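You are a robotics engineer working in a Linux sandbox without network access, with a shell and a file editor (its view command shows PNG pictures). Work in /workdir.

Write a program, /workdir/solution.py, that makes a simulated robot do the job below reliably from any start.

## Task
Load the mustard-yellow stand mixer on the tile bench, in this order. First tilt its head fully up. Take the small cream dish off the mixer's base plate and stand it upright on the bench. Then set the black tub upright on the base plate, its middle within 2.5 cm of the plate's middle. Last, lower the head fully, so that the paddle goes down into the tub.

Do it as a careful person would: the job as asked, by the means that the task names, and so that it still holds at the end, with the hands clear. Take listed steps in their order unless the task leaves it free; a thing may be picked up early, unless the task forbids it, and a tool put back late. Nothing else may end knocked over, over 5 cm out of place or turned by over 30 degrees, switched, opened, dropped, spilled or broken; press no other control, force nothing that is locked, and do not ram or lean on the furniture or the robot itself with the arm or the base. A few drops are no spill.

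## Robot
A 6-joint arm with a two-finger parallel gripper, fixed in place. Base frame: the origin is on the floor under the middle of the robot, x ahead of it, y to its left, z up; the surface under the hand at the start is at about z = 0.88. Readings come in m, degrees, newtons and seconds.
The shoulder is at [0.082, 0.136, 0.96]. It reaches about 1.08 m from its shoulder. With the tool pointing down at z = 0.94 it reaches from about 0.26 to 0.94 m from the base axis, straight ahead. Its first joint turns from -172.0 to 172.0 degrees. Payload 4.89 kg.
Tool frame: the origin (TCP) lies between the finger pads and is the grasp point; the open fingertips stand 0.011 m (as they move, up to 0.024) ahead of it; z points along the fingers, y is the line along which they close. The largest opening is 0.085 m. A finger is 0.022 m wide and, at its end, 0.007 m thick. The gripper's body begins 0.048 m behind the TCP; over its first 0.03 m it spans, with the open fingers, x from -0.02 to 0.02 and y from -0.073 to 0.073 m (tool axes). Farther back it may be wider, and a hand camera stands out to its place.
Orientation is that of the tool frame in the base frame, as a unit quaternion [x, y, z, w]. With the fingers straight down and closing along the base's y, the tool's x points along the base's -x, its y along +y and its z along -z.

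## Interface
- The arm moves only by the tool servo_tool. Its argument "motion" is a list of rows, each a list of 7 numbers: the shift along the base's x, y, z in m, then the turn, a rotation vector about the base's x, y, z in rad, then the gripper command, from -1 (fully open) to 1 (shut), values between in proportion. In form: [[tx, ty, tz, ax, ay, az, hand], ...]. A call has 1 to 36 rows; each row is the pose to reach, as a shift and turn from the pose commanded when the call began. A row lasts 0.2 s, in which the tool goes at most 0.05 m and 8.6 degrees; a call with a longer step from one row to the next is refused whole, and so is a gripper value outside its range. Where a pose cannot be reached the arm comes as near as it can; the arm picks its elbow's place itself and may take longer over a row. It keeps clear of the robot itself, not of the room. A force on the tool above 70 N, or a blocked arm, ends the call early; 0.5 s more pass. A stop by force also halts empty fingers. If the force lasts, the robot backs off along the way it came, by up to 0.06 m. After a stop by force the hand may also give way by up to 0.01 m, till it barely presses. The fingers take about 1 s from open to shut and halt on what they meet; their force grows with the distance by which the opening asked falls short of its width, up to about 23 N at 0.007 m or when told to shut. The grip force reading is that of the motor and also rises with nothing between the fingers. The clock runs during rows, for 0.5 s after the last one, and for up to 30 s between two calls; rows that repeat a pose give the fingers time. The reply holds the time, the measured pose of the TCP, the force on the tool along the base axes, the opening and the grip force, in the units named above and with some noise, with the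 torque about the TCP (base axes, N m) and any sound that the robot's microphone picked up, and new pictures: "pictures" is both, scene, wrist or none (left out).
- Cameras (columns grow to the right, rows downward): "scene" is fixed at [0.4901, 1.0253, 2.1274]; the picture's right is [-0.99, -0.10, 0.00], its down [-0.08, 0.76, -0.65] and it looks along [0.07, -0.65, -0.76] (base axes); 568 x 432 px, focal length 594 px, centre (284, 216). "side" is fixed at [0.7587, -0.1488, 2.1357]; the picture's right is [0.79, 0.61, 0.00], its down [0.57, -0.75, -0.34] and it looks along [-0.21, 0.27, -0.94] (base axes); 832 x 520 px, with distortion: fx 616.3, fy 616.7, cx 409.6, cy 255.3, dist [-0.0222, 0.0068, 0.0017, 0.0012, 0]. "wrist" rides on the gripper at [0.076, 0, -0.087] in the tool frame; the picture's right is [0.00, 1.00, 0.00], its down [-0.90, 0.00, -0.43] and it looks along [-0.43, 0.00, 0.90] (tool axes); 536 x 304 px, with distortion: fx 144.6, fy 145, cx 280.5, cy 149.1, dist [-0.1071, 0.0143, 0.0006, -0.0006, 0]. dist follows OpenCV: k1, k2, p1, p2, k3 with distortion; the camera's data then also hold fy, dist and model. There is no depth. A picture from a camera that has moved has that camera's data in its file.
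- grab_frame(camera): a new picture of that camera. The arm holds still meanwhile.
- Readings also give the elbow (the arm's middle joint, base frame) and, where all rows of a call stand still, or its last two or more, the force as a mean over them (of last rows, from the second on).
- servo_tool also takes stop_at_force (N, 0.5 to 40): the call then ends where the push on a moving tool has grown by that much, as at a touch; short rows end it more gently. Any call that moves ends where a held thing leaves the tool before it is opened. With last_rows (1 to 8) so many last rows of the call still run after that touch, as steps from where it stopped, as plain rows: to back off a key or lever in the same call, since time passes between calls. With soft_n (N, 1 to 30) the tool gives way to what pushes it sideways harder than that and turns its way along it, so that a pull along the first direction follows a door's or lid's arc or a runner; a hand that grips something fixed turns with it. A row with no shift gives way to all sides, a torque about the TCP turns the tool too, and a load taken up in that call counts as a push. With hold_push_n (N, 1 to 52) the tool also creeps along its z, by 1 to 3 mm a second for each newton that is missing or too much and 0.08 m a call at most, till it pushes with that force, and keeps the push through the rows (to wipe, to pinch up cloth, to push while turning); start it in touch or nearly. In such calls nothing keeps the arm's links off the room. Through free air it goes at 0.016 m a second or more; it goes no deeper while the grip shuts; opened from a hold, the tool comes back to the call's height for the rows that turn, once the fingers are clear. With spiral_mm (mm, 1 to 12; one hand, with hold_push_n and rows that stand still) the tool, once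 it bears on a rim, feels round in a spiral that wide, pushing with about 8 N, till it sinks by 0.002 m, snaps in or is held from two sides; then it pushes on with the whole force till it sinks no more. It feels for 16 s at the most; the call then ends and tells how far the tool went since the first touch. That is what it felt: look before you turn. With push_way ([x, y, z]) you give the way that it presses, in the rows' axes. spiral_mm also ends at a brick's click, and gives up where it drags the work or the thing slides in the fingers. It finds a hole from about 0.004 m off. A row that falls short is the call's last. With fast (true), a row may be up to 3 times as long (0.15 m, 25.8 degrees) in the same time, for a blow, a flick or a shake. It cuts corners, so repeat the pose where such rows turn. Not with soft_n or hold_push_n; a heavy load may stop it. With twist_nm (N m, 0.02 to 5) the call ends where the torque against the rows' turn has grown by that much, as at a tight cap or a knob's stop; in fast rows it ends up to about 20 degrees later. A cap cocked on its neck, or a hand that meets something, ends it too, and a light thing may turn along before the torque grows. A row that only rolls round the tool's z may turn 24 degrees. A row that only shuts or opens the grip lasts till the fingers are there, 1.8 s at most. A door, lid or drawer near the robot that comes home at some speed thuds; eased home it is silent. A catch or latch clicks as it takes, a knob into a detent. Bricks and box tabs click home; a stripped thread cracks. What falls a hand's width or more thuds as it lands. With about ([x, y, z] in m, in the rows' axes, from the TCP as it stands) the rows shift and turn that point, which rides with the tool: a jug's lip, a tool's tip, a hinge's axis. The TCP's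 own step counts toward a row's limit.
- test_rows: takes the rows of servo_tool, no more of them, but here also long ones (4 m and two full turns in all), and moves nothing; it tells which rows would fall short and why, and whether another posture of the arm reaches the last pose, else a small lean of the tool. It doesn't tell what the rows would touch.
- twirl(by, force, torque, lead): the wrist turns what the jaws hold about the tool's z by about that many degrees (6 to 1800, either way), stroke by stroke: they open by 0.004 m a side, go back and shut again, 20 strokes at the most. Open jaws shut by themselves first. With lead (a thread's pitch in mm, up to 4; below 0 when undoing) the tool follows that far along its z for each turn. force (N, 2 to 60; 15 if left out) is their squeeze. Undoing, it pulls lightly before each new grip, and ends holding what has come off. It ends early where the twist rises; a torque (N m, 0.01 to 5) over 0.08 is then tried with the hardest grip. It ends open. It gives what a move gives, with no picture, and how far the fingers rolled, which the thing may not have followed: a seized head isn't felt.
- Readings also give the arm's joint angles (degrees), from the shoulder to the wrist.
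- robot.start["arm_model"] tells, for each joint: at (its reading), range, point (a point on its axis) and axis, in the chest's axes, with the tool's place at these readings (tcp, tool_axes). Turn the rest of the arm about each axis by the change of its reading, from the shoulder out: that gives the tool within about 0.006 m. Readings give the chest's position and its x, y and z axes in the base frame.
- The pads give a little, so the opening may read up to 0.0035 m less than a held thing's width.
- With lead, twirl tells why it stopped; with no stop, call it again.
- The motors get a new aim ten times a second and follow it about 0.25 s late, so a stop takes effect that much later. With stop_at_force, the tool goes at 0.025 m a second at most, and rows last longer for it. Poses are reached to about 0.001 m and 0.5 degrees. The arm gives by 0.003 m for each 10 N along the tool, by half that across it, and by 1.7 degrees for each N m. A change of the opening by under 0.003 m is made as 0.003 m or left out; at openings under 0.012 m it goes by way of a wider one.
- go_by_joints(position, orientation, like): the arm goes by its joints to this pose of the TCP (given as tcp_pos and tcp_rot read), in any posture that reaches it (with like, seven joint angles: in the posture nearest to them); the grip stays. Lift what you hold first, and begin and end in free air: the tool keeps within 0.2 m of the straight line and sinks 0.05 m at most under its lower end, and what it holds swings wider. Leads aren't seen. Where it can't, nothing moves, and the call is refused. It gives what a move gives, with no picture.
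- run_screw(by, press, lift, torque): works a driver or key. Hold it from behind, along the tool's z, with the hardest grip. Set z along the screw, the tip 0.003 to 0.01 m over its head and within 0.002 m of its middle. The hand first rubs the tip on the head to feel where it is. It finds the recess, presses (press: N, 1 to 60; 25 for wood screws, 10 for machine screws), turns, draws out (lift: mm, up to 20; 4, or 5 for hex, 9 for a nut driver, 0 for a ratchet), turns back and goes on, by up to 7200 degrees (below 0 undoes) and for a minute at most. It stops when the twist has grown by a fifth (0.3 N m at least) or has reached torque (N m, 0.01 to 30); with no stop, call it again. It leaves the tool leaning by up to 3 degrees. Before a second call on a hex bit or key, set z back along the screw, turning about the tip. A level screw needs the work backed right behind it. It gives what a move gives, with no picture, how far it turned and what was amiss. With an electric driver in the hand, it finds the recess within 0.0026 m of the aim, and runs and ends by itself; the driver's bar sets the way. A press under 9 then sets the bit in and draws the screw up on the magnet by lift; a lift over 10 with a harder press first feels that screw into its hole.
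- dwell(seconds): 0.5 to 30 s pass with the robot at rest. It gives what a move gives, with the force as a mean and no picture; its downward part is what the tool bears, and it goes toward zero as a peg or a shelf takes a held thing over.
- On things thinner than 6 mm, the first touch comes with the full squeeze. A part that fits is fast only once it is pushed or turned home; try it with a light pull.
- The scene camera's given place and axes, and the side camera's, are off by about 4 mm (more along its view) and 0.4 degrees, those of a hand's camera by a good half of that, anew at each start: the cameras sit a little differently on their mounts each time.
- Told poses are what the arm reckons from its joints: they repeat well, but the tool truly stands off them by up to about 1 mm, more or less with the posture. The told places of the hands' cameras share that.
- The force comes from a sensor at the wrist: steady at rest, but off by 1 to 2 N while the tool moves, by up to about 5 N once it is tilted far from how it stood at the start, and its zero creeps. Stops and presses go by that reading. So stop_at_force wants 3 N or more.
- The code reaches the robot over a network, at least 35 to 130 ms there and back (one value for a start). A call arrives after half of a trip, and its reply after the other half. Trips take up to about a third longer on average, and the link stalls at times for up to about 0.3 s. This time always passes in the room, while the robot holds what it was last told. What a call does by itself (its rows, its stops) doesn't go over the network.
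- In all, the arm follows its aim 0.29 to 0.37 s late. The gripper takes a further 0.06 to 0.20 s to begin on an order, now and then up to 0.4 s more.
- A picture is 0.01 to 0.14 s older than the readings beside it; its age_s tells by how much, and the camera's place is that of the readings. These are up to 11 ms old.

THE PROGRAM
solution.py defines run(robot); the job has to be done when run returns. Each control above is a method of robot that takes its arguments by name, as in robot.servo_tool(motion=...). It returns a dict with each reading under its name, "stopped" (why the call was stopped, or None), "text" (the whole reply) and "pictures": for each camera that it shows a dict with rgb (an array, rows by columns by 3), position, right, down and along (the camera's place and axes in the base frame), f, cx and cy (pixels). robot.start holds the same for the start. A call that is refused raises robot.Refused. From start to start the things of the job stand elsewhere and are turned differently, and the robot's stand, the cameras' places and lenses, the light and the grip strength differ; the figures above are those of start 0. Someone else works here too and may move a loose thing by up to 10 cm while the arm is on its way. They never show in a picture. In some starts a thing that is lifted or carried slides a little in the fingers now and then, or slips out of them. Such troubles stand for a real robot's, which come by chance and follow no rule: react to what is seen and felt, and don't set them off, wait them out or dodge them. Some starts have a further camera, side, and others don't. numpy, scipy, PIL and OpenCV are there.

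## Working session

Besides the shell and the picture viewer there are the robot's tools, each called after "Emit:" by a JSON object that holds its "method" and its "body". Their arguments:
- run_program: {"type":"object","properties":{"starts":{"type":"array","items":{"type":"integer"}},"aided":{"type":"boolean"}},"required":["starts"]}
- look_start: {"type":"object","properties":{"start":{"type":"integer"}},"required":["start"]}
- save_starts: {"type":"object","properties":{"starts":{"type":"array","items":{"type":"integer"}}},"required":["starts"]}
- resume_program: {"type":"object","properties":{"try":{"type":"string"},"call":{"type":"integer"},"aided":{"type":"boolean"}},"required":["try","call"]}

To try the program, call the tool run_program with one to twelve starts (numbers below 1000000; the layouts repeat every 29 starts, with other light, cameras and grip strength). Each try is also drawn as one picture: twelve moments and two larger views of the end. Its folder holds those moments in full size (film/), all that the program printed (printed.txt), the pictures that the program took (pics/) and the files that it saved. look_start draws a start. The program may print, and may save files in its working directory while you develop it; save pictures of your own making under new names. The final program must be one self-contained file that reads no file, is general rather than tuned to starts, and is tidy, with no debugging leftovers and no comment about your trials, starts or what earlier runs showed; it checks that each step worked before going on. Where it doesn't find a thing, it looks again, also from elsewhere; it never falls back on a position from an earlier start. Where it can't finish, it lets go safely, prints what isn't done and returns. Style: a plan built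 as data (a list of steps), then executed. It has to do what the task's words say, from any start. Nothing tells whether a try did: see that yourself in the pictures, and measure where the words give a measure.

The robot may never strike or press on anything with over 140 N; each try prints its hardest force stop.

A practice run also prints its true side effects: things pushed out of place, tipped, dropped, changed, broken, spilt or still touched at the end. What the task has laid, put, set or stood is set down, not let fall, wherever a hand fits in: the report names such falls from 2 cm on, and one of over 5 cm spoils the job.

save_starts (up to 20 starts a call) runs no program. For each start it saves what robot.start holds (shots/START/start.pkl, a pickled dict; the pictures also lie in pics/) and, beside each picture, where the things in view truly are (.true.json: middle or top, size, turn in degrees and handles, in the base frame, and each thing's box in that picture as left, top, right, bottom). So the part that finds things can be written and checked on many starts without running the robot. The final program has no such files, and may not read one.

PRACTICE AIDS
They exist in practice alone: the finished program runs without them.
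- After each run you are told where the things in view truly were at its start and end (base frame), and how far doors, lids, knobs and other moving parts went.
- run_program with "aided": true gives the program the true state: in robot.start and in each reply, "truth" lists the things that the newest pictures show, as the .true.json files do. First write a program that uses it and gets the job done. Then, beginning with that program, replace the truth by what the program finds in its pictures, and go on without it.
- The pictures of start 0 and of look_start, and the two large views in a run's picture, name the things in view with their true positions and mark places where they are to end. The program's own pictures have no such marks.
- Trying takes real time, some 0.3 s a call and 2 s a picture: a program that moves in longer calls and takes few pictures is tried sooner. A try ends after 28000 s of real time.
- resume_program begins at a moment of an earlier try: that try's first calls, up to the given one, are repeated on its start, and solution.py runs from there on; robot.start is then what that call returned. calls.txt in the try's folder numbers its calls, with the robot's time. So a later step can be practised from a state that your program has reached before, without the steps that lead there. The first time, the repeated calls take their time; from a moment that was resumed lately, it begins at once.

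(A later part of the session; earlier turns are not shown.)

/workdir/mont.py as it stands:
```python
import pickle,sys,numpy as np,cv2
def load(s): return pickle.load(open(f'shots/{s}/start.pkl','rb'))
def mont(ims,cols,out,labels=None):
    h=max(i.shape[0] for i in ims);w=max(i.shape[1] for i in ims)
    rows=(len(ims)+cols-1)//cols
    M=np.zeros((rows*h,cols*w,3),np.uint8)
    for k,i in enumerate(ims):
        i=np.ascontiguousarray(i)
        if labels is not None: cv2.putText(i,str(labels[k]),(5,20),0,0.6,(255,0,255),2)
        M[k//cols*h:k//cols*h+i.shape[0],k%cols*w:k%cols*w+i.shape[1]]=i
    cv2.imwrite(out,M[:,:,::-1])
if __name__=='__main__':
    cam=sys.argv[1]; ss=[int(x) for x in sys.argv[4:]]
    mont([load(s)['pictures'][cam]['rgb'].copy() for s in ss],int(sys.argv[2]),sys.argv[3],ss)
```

View /workdir/v/b.png

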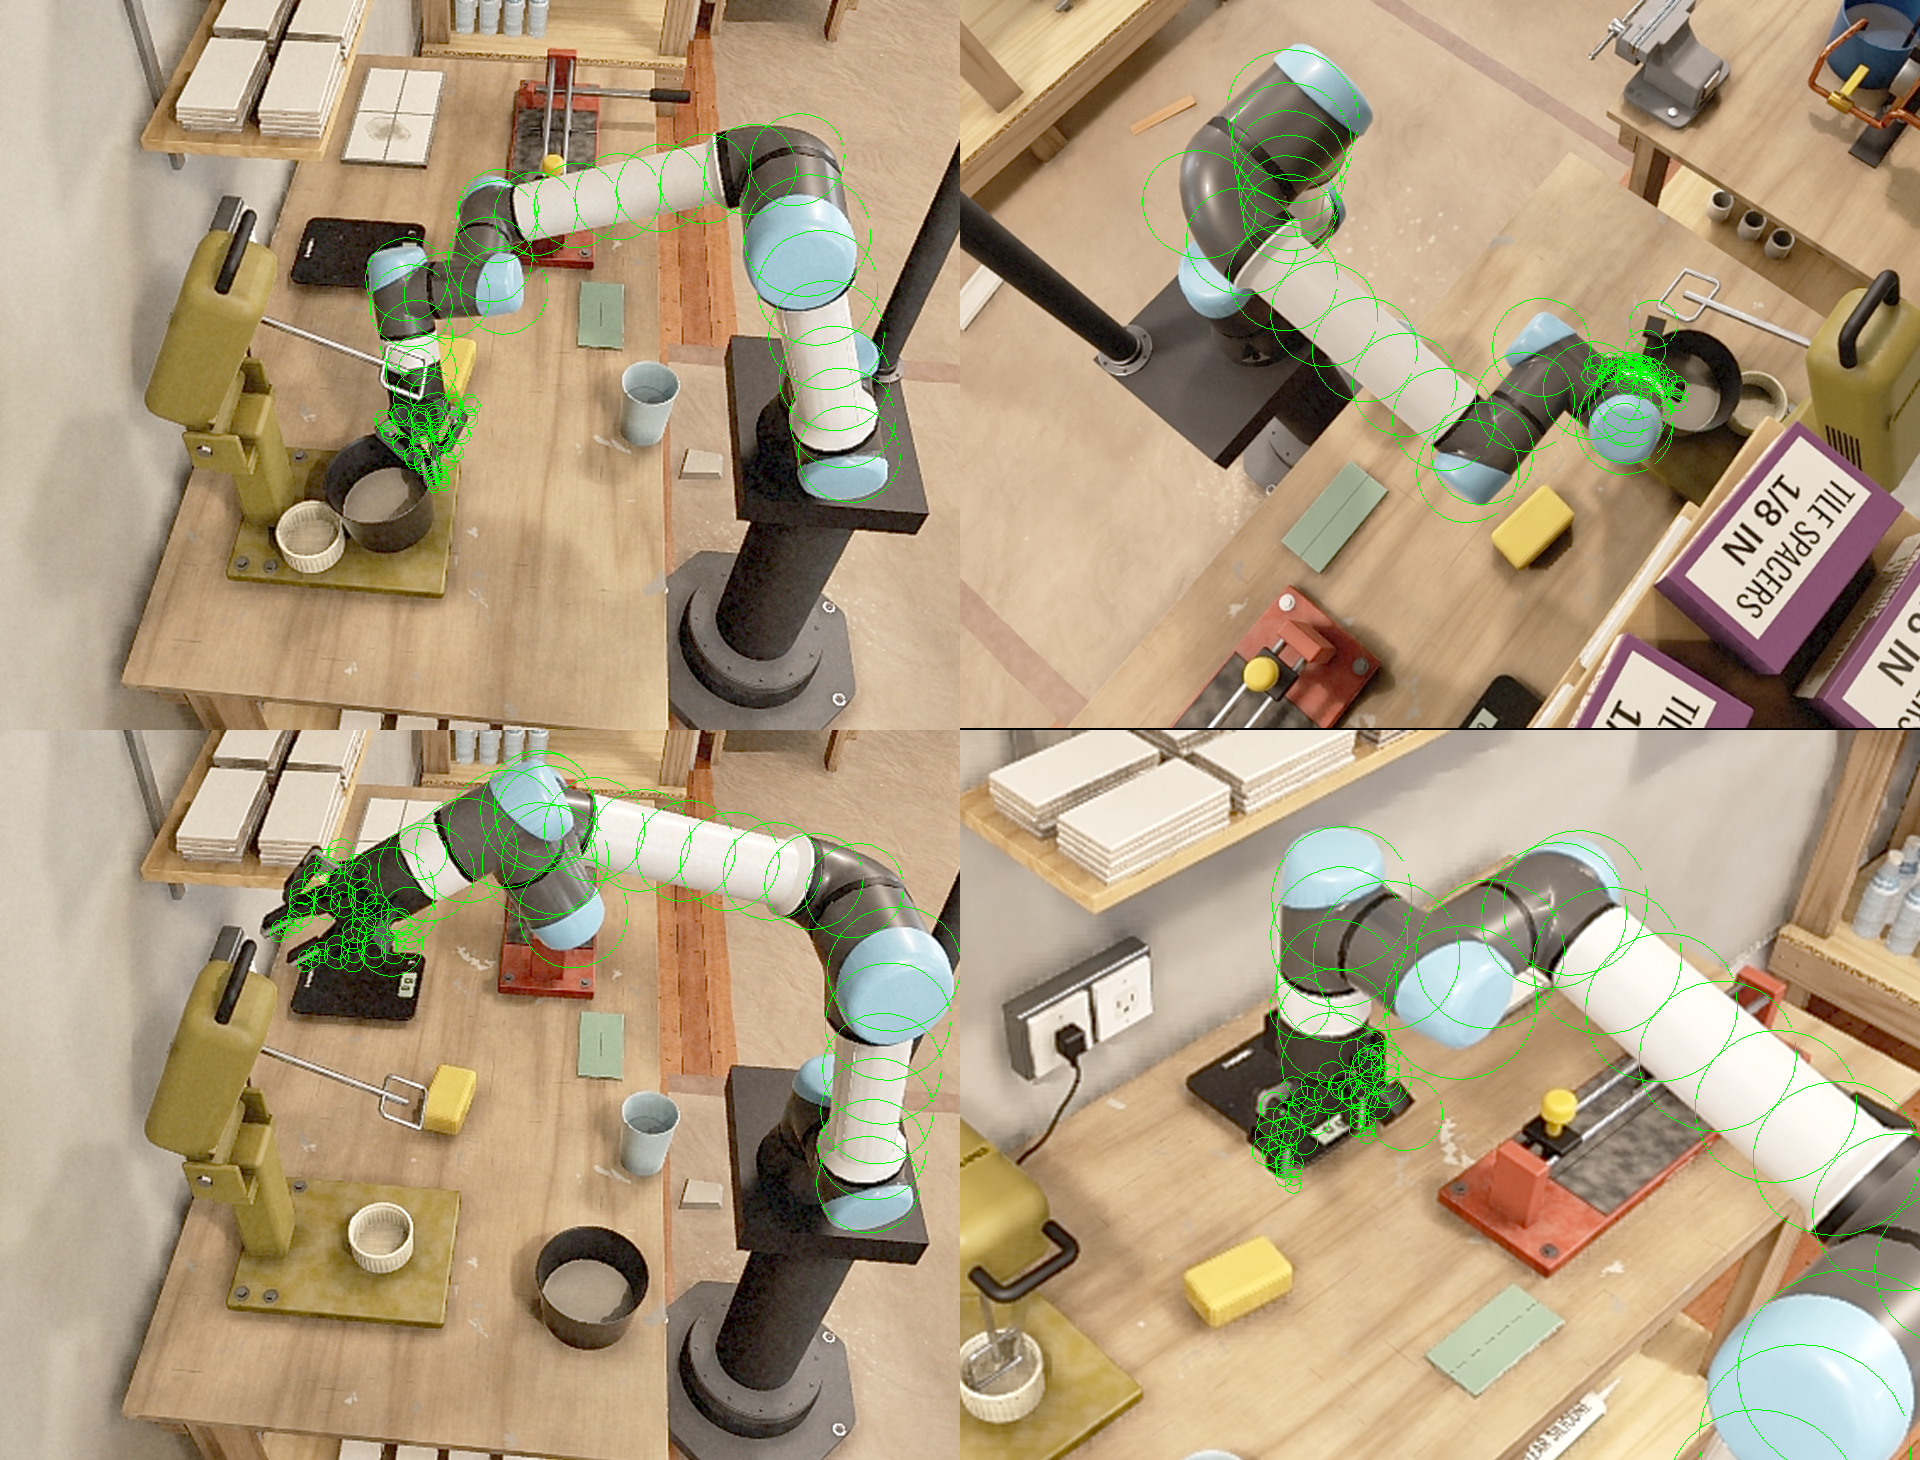

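View /workdir/v/a.png

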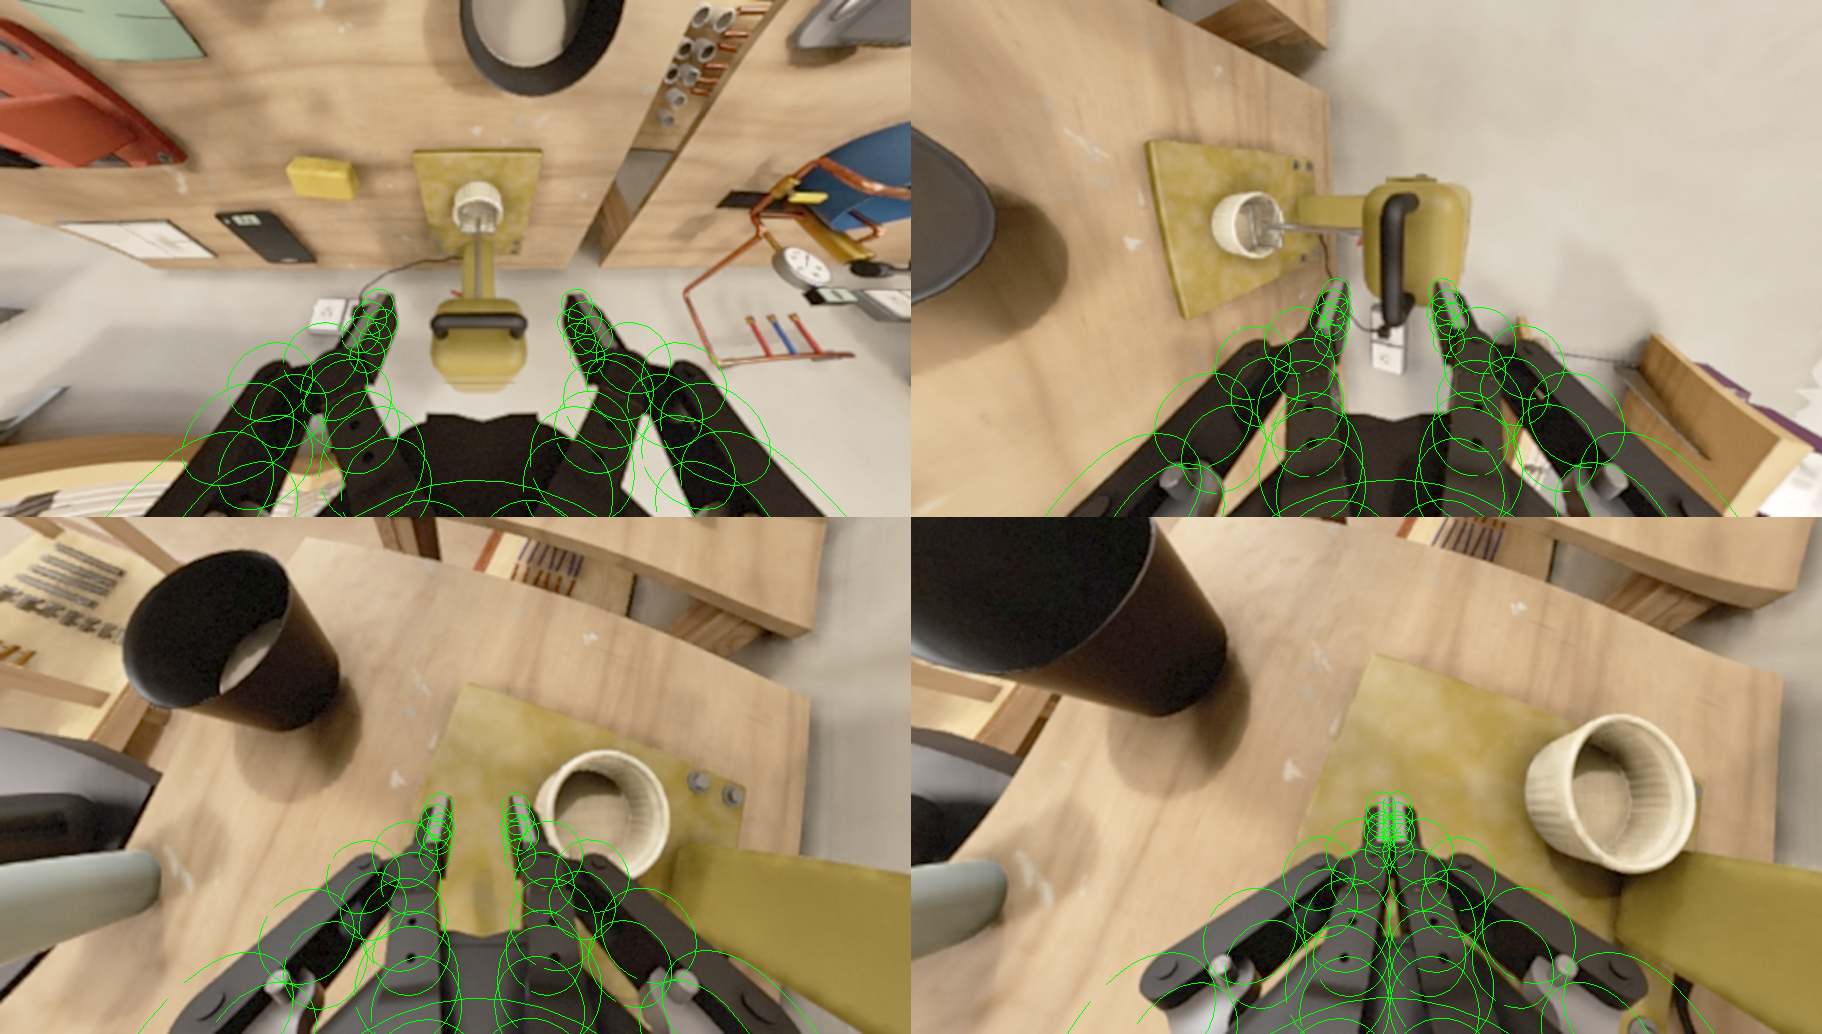

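```bash
cd /workdir && cut -c1-220 runs/004_start0/printed.txt; echo; cut -c1-220 runs/003_start0/printed.txt | head -50; python3 -c "
import pickle
d=pickle.load(open('shots/0/start.pkl','rb'));print(d.keys()); print(d['text'][:600] if 'text' in d else '')"
```

```text
pre t 66.7 p [0.6603, 0.2661, 0.9943] F [-2.1, -2.6, 0.6] T [0.26, -0.22, -0.26] w 0.0305 0.0 q [0.1, 25.3, 0.0, 83.9, 95.5, 57.3, 66.1] None
down t 69.9 p [0.6605, 0.2654, 0.934] F [-0.9, -2.7, 1.0] T [0.22, -0.07, -0.18] w 0.0305 0.0 q [0.0, 28.4, 0.0, 88.7, 103.6, 57.2, 66.1] None
shut t 72.4 p [0.6604, 0.2654, 0.9341] F [-1.1, -2.5, 0.7] T [0.23, -0.08, -0.18] w 0.0 18.7 q [0.0, 28.2, 0.0, 89.1, 104.3, 57.2, 66.0] None
    grout mixer head [0.874, 0.28, 1.269] None None 64.8
    ramekin [0.782, 0.334, 0.923] 0 [0.9, 0.946] None
    grout tub [0.408, 0.338, 0.928] 0 [0.88, 0.975] None
lift t 74.7 p [0.6607, 0.2655, 0.9537] F [-1.8, -2.7, 0.1] T [0.31, -0.17, -0.24] w 0.0 18.9 q [0.2, 27.2, 0.0, 87.2, 101.2, 57.7, 66.4] None
    grout mixer head [0.874, 0.28, 1.269] None None 64.8
    ramekin [0.782, 0.334, 0.923] 0 [0.9, 0.946] None
    grout tub [0.408, 0.338, 0.928] 0 [0.88, 0.975] None
carried t 78.7 p [0.7103, 0.0755, 0.9544] F [-1.8, -2.2, 0.6] T [0.21, -0.16, -0.24] w 0.0 18.4 q [-15.6, 32.1, 0.0, 77.2, 86.7, 62.1, 48.8] None
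    grout mixer head [0.874, 0.28, 1.269] None None 64.8
    ramekin [0.782, 0.334, 0.923] 0 [0.9, 0.946] None
    grout tub [0.408, 0.338, 0.928] 0 [0.88, 0.975] None
set t 81.7 p [0.7103, 0.0757, 0.9061] F [-1.1, -2.4, 1.3] T [0.23, -0.08, -0.16] w 0.0 18.7 q [-15.5, 34.4, 0.0, 81.1, 93.5, 62.3, 49.0] stopped in row 2: the force on the tool changed by as much as was asked; the comman
    grout mixer head [0.874, 0.28, 1.269] None None 64.8
    ramekin [0.782, 0.334, 0.923] 0 [0.9, 0.946] None
    grout tub [0.408, 0.338, 0.928] 0 [0.88, 0.975] None
    grout mixer head [0.874, 0.28, 1.269] None None 64.8
    ramekin [0.782, 0.334, 0.923] 0 [0.9, 0.946] None
    grout tub [0.408, 0.338, 0.928] 0 [0.88, 0.975] None
pre t 90.0 p [0.3432, 0.314, 1.0175] F [-2.0, -2.7, 0.7] T [0.26, -0.21, -0.25] w 0.03 0.0 q [8.5, -15.0, 0.0, 125.9, 102.6, 56.1, 75.9] None
down t 94.3 p [0.3413, 0.3143, 0.9587] F [-1.4, -2.5, 1.0] T [0.2, -0.13, -0.19] w 0.03 0.0 q [8.2, -10.7, 0.0, 132.5, 113.4, 55.6, 75.5] None
shut t 97.0 p [0.3414, 0.3138, 0.9592] F [-0.3, -2.6, 1.3] T [0.48, -0.45, -0.31] w 0.0085 23.2 q [8.2, -11.3, 0.0, 133.0, 114.2, 55.7, 75.6] None
    grout mixer head [0.874, 0.28, 1.269] None None 64.8
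    ramekin [0.782, 0.334, 0.923] 0 [0.9, 0.946] None
    grout tub [0.404, 0.34, 0.928] 0 [0.88, 0.975] None
lift t 99.8 p [0.3429, 0.3142, 0.9974] F [-2.1, -2.5, -4.4] T [0.16, 0.03, -0.26] w 0.0067 22.9 q [8.2, -13.4, 0.0, 127.9, 105.4, 55.7, 75.6] None
    grout mixer head [0.874, 0.28, 1.269] None None 64.8
    ramekin [0.782, 0.334, 0.923] 0 [0.9, 0.946] None
    grout tub [0.401, 0.339, 0.956] 8 [0.897, 1.016] None
carried t 104.8 p [0.6336, 0.2561, 0.9977] F [-2.0, -2.4, -4.1] T [0.1, 0.1, -0.22] w 0.0067 22.9 q [-0.8, 21.1, 0.0, 89.5, 97.1, 57.4, 65.3] None
    grout mixer head [0.874, 0.28, 1.269] None None 64.8
    ramekin [0.788, 0.335, 0.923] 0 [0.9, 0.946] None
    grout tub [0.693, 0.281, 0.958] 7 [0.9, 1.016] None
set t 106.3 p [0.6341, 0.2557, 0.9926] F [-1.2, -3.0, -2.0] T [0.18, -0.12, -0.23] w 0.0067 22.9 q [-0.9, 21.1, 0.0, 90.2, 98.4, 57.4, 65.3] stopped in row 1: the force on the tool changed by as much as was asked; the co
    grout mixer head [0.874, 0.28, 1.269] None None 64.8
    ramekin [0.79, 0.336, 0.923] 0 [0.9, 0.946] None
    grout tub [0.694, 0.281, 0.954] 6 [0.897, 1.011] None
    grout mixer head [0.874, 0.28, 1.269] None None 64.8
    ramekin [0.79, 0.336, 0.923] 0 [0.9, 0.946] None
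    grout tub [0.693, 0.282, 0.948] 0 [0.9, 0.995] None
in t 121.2 p [0.8056, 0.279, 1.4247] F [2.1, 2.4, 0.5] T [-0.22, 0.2, -0.24] w 0.0355 0.1 q [10.4, 21.6, 0.0, 49.8, 126.6, 88.6, 95.9] None
shut t 122.5 p [0.8051, 0.279, 1.4238] F [-0.2, 2.0, 0.3] T [-0.11, 0.17, -0.39] w 0.0155 23.0 q [10.4, 21.3, 0.0, 50.6, 127.6, 88.6, 96.1] None
th60 t 124.3 p [0.7837, 0.2788, 1.4173] F [11.2, 0.3, 0.5] T [0.02, 0.18, -0.48] w 0.0155 23.1 q [10.9, 17.3, 0.0, 58.1, 132.5, 89.4, 96.2] None
th55 t 126.2 p [0.7557, 0.279, 1.4059] F [10.7, -0.2, 0.7] T [0.08, 0.15, -0.41] w 0.0155 22.7 q [11.5, 12.7, 0.0, 66.6, 137.7, 89.8, 96.1] None
th50 t 128.0 p [0.7324, 0.279, 1.3939] F [11.5, -1.1, 0.9] T [0.02, 0.22, -0.46] w 0.0155 23.0 q [12.2, 9.0, 0.0, 74.3, 143.8, 90.7, 96.1] None
th45 t 129.8 p [0.7093, 0.2791, 1.3795] F [12.0, -2.9, 0.6] T [0.09, 0.15, -0.44] w 0.0155 23.0 q [12.8, 5.8, 0.0, 80.8, 148.2, 91.2, 96.1] None
th40 t 131.7 p [0.6886, 0.2792, 1.3638] F [10.8, -1.9, 0.3] T [0.05, 0.1, -0.49] w 0.0155 22.9 q [13.5, 3.1, 0.0, 86.8, 152.9, 92.1, 96.1] None
th35 t 133.5 p [0.6686, 0.279, 1.3456] F [8.9, -2.6, 1.2] T [0.05, 0.06, -0.38] w 0.0155 22.7 q [14.2, 0.8, 0.0, 93.0, 158.4, 93.0, 96.0] None
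th30 t 135.3 p [0.6505, 0.279, 1.3262] F [7.6, -2.8, 3.3] T [-0.17, 0.12, -0.55] w 0.0155 23.1 q [14.7, -1.1, 0.0, 98.7, 163.7, 93.1, 96.0] None
th25 t 137.1 p [0.6339, 0.2791, 1.3048] F [3.9, -2.5, 4.1] T [-0.18, 0.08, -0.54] w 0.0155 22.7 q [15.6, -2.2, 0.0, 104.3, 169.9, 94.6, 95.8] None
th20 t 138.8 p [0.6202, 0.2794, 1.2825] F [0.9, -4.8, 6.4] T [-0.14, 0.04, -0.44] w 0.0155 23.2 q [16.1, -2.8, 0.0, 109.1, 175.3, 95.0, 95.6] None
th15 t 140.6 p [0.6083, 0.2794, 1.2587] F [-3.5, -4.8, 7.8] T [-0.28, 0.06, -0.42] w 0.0155 23.5 q [17.0, -2.7, 0.0, 113.5, 181.2, 96.3, 95.7] None
th10 t 142.6 p [0.598, 0.2794, 1.2316] F [-6.3, -3.7, 6.0] T [-0.17, 0.11, -0.34] w 0.0155 23.0 q [17.2, -1.9, 0.0, 118.2, 188.3, 96.1, 95.1] None
th5 t 144.3 p [0.5912, 0.2794, 1.2073] F [-8.2, -3.9, 6.9] T [-0.22, 0.11, -0.4] w 0.0155 23.0 q [17.6, -0.2, 0.0, 121.8, 195.1, 96.6, 94.8] None
th2 t 145.6 p [0.5876, 0.2795, 1.1909] F [-10.1, -4.8, 6.1] T [-0.28, 0.08, -0.37] w 0.0155 22.5 q [18.0, 1.5, 0.0, 123.8, 199.6, 97.4, 94.7] None
th1 t 146.5 p [0.5869, 0.2795, 1.1866] F [-11.0, -2.2, 5.9] T [-0.38, 0.07, -0.41] w 0.0155 22.4 q [18.0, 2.0, 0.0, 124.4, 201.3, 97.3, 94.7] None
th0 t 147.5 p [0.5864, 0.2796, 1.1813] F [-11.4, -1.5, 6.4] T [-0.47, 0.07, -0.52] w 0.0155 22.5 q [18.2, 2.8, 0.0, 124.9, 203.0, 97.8, 94.7] None
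th-1 t 148.4 p [0.5864, 0.2796, 1.1811] F [-5.7, -0.2, 20.6] T [-0.48, 0.0, -0.45] w 0.0155 23.0 q [18.2, 3.1, 0.0, 125.1, 204.2, 97.8, 94.6] None
    grout mixer head [0.758, 0.28, 1.175] None None -0.0
    ramekin [0.79, 0.336, 0.923] 0 [0.9, 0.946] None
    grout tub [0.693, 0.282, 0.948] 0 [0.9, 0.995] None
    grout mixer head [0.758, 0.28, 1.175] None None -0.0
    ramekin [0.79, 0.336, 0.923] 0 [0.9, 0.946] None
    grout tub [0.693, 0.282, 0.948] 0 [0.9, 0.995] None

[{'name': 'grout mixer head', 'centre': [0.758, 0.28, 1.175], 'handles': [[0.59, 0.28, 1.18]], 'moves': 'turns', 'axis': [0.0, 1.0, 0.0], 'pivot': [0.89, 0.28, 1.13], 'now': -0.0, 'shut_open': [0.0, 65.0]}, {'name': 'ram
v t 2.9 p [0.4803, 0.2803, 1.2195] F [1.6, 1.5, 0.1] T [-0.19, 0.17, -0.11] w 0.0853 0.1 q [23.9, -12.6, 0.0, 101.3, 116.4, 101.5, 21.4] None
v t 4.4 p [0.5302, 0.2793, 1.1006] F [2.0, 2.8, 0.6] T [-0.32, 0.24, -0.26] w 0.0853 0.0 q [23.1, -5.3, 0.0, 119.3, 151.9, 104.7, 17.9] None
(array([ 19.84377948, -20.27125261,   0.        , 127.9081127 ,
       172.78232561,  98.02708013,  98.33033778]), np.float64(0.35996103295994386))
pre t 9.6 p [0.4828, 0.2597, 1.2306] F [3.0, 3.5, 0.0] T [-0.2, 0.14, -0.41] w 0.0853 0.0 q [19.7, -20.4, 0.0, 127.8, 172.6, 97.7, 98.2] None
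in t 15.2 p [0.5909, 0.28, 1.1806] F [2.4, 3.4, 0.0] T [-0.17, 0.06, -0.45] w 0.0452 0.0 q [17.7, 0.6, 0.0, 123.1, 194.0, 96.8, 96.0] None
shut t 16.9 p [0.5906, 0.2801, 1.1804] F [2.1, 3.4, 0.4] T [-0.3, 0.12, -0.43] w 0.0155 22.7 q [17.7, 0.6, 0.0, 123.1, 194.0, 96.8, 95.9] None
th3 t 18.3 p [0.5923, 0.2799, 1.1893] F [-3.1, 1.7, -13.8] T [-0.3, 0.2, -0.36] w 0.0155 22.8 q [17.5, -0.5, 0.0, 121.8, 190.3, 96.4, 96.1] None
th6 t 19.9 p [0.5969, 0.28, 1.2112] F [-3.5, 1.9, -13.6] T [-0.27, 0.19, -0.35] w 0.0155 22.7 q [17.3, -1.7, 0.0, 119.2, 186.7, 96.1, 96.0] None
th9 t 21.3 p [0.601, 0.28, 1.2268] F [-3.2, 1.4, -13.4] T [-0.26, 0.19, -0.36] w 0.0155 22.9 q [17.1, -2.2, 0.0, 117.2, 184.2, 96.0, 96.0] None
th12 t 22.6 p [0.6062, 0.2801, 1.2417] F [-5.2, 1.2, -11.9] T [-0.38, 0.24, -0.39] w 0.0155 23.0 q [16.9, -2.7, 0.0, 114.7, 180.3, 95.8, 96.3] None
th15 t 23.9 p [0.6124, 0.2801, 1.2561] F [-6.9, 2.2, -11.5] T [-0.3, 0.22, -0.3] w 0.0155 22.7 q [16.4, -2.8, 0.0, 112.5, 178.0, 95.1, 96.1] None
[('grout mixer head', 15.0)]
th18 t 25.4 p [0.6199, 0.28, 1.2714] F [-8.8, 2.3, -9.9] T [-0.19, 0.1, -0.22] w 0.0155 22.8 q [16.1, -2.7, 0.0, 109.6, 174.5, 94.9, 96.3] None
th21 t 26.7 p [0.6278, 0.2801, 1.285] F [-9.2, 2.5, -9.1] T [-0.27, 0.2, -0.26] w 0.0155 23.1 q [15.7, -2.5, 0.0, 106.9, 171.4, 94.3, 96.3] None
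th24 t 28.0 p [0.6363, 0.2802, 1.2977] F [-9.2, 2.3, -8.4] T [-0.19, 0.22, -0.22] w 0.0155 22.8 q [15.6, -1.8, 0.0, 104.3, 169.4, 94.5, 96.2] None
th27 t 29.3 p [0.6459, 0.2801, 1.3112] F [-7.4, 3.6, -8.4] T [-0.14, 0.24, -0.43] w 0.0155 22.6 q [15.2, -1.1, 0.0, 100.9, 165.7, 94.0, 96.2] None
th30 t 30.7 p [0.6554, 0.2801, 1.3226] F [-8.3, 2.3, -9.3] T [-0.08, 0.12, -0.51] w 0.0155 22.7 q [14.6, -0.4, 0.0, 98.4, 163.9, 93.2, 96.0] None
[('grout mixer head', 29.9)]
th33 t 32.2 p [0.6662, 0.2802, 1.335] F [-5.6, 2.8, -9.1] T [-0.13, 0.3, -0.39] w 0.0155 22.5 q [14.2, 0.7, 0.0, 95.4, 161.9, 92.8, 95.9] None
th36 t 33.5 p [0.6772, 0.2801, 1.3465] F [-5.5, 3.1, -9.1] T [-0.16, 0.22, -0.5] w 0.0155 23.0 q [14.2, 2.0, 0.0, 91.7, 158.4, 93.3, 96.1] None
th39 t 34.8 p [0.6884, 0.28, 1.3574] F [-6.1, 4.0, -9.6] T [-0.07, 0.21, -0.5] w 0.0155 22.8 q [13.6, 3.2, 0.0, 88.8, 156.7, 92.4, 95.9] None
th42 t 36.2 p [0.7005, 0.28, 1.3679] F [-4.8, 4.5, -10.1] T [-0.06, 0.25, -0.52] w 0.0155 23.3 q [13.1, 4.6, 0.0, 85.4, 154.2, 91.5, 95.9] None
th45 t 37.5 p [0.7132, 0.28, 1.3777] F [-5.9, 4.3, -9.3] T [0.0, 0.24, -0.5] w 0.0155 23.4 q [12.8, 6.2, 0.0, 81.8, 151.6, 91.4, 95.9] None
[('grout mixer head', 45.1)]
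th48 t 38.9 p [0.7256, 0.2799, 1.3865] F [-6.3, 3.7, -8.6] T [0.02, 0.21, -0.5] w 0.0155 22.6 q [12.6, 7.9, 0.0, 78.7, 150.1, 91.3, 95.8] None
th51 t 40.3 p [0.7405, 0.2802, 1.3954] F [-6.3, 5.2, -7.1] T [0.04, 0.35, -0.63] w 0.0155 22.7 q [12.1, 9.9, 0.0, 74.3, 147.0, 90.9, 95.6] None
th54 t 41.6 p [0.7537, 0.28, 1.4023] F [-6.7, 4.3, -7.5] T [-0.03, 0.29, -0.58] w 0.0155 22.9 q [11.7, 11.8, 0.0, 70.8, 144.8, 90.2, 95.7] None
th57 t 42.9 p [0.7687, 0.2799, 1.409] F [-6.4, 4.4, -7.1] T [0.0, 0.27, -0.55] w 0.0155 23.0 q [11.5, 14.0, 0.0, 66.7, 142.5, 90.3, 95.6] None
th60 t 44.3 p [0.7836, 0.2802, 1.4148] F [-6.2, 2.8, -6.4] T [0.01, 0.36, -0.62] w 0.0155 23.2 q [11.2, 16.2, 0.0, 63.2, 141.1, 90.1, 95.4] None
[('grout mixer head', 60.1)]
th63 t 45.7 p [0.7984, 0.2802, 1.4196] F [-5.2, 4.0, -6.7] T [0.02, 0.3, -0.68] w 0.0155 23.2 q [10.8, 18.6, 0.0, 58.5, 138.0, 89.3, 95.5] None
th66 t 47.0 p [0.8083, 0.2801, 1.4226] F [-24.0, 2.0, -16.1] T [0.09, 0.21, -0.59] w 0.0155 22.9 q [10.5, 20.3, 0.0, 55.5, 136.4, 89.0, 95.2] None
th69 t 48.4 p [0.8214, 0.281, 1.4146] F [10.1, 6.9, -6.2] T [-0.34, 0.23, -0.41] w 0.0173 18.6 q [10.5, 22.0, 0.0, 53.9, 135.8, 89.0, 94.8] stopped in row 1: the held thing left the tool; the commanded pose is now the me
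time_s: 48.4
tcp_pos: [0.8214, 0.281, 1.4146]
tcp_rot: [0.578, 0.645, 0.401, 0.297]
contact_force: [10.1, 6.9, -6.2]
ft_torque: [-0.34, 0.23, -0.41]
width: 0.0173
finger_force: 18.6
joint angles: [10.5, 22.0, 0.0, 53.9, 135.8, 89.0, 94.8]
elbow: [0.2149, 0.036, 1.3539]
joints allow a turn about the tool's z of: [80.0, -270.0]
chest position: [0.0006, 0.0001, 0.9599]
chest axes: [[1.0, -0.0002, -0.0006], [0.0002, 1.0, -0.0002], [0.0006, 0.0002, 1.0]]
stopped in row 1: the held thing left the tool; the commanded pose is now the measured one
open t 51.0 p [0.8209, 0.2811, 1.415] F [1.1, 2.5, 2.6] T [-0.21, 0.18, -0.28] w 0.0367 0.0 q [10.5, 22.2, 0.0, 53.3, 135.1, 89.2, 94.9] None
back t 52.4 p [0.7501, 0.2667, 1.4596] F [2.2, 3.0, 0.2] T [-0.22, 0.14, -0.34] w 0.0355 0.1 q [10.3, 12.7, 0.0, 59.7, 132.5, 88.7, 95.1] None
dict_keys(['stopped', 'text', 'time_s', 'tcp_pos', 'tcp_rot', 'contact_force', 'ft_torque', 'width', 'finger_force', 'joint angles', 'elbow', 'chest position', 'chest axes', 'pictures', 'arm_model'])
time_s: 0.0
tcp_pos: [0.5052, 0.0635, 1.2297]
tcp_rot: [-0.001, 1.0, 0.0, 0.0]
contact_force: [0.0, 0.0, 0.0]
ft_torque: [0.0, 0.0, 0.0]
width: 0.0853
finger_force: 0.1
joint angles: [-9.2, -7.1, 0.0, 83.8, 76.8, 90.0, -9.2]
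elbow: [0.009, 0.0152, 1.3819]
chest position: [0.0001, 0.0, 0.9601]
chest axes: [[1.0, 0.0, 0.0], [0.0, 1.0, 0.0], [0.0, 0.0, 1.0]]
```

```bash
cd /workdir && python3 mont.py scene 3 v/a.png 4 8 12 16 18 20 24 26 14
```

```text
(no output)
```

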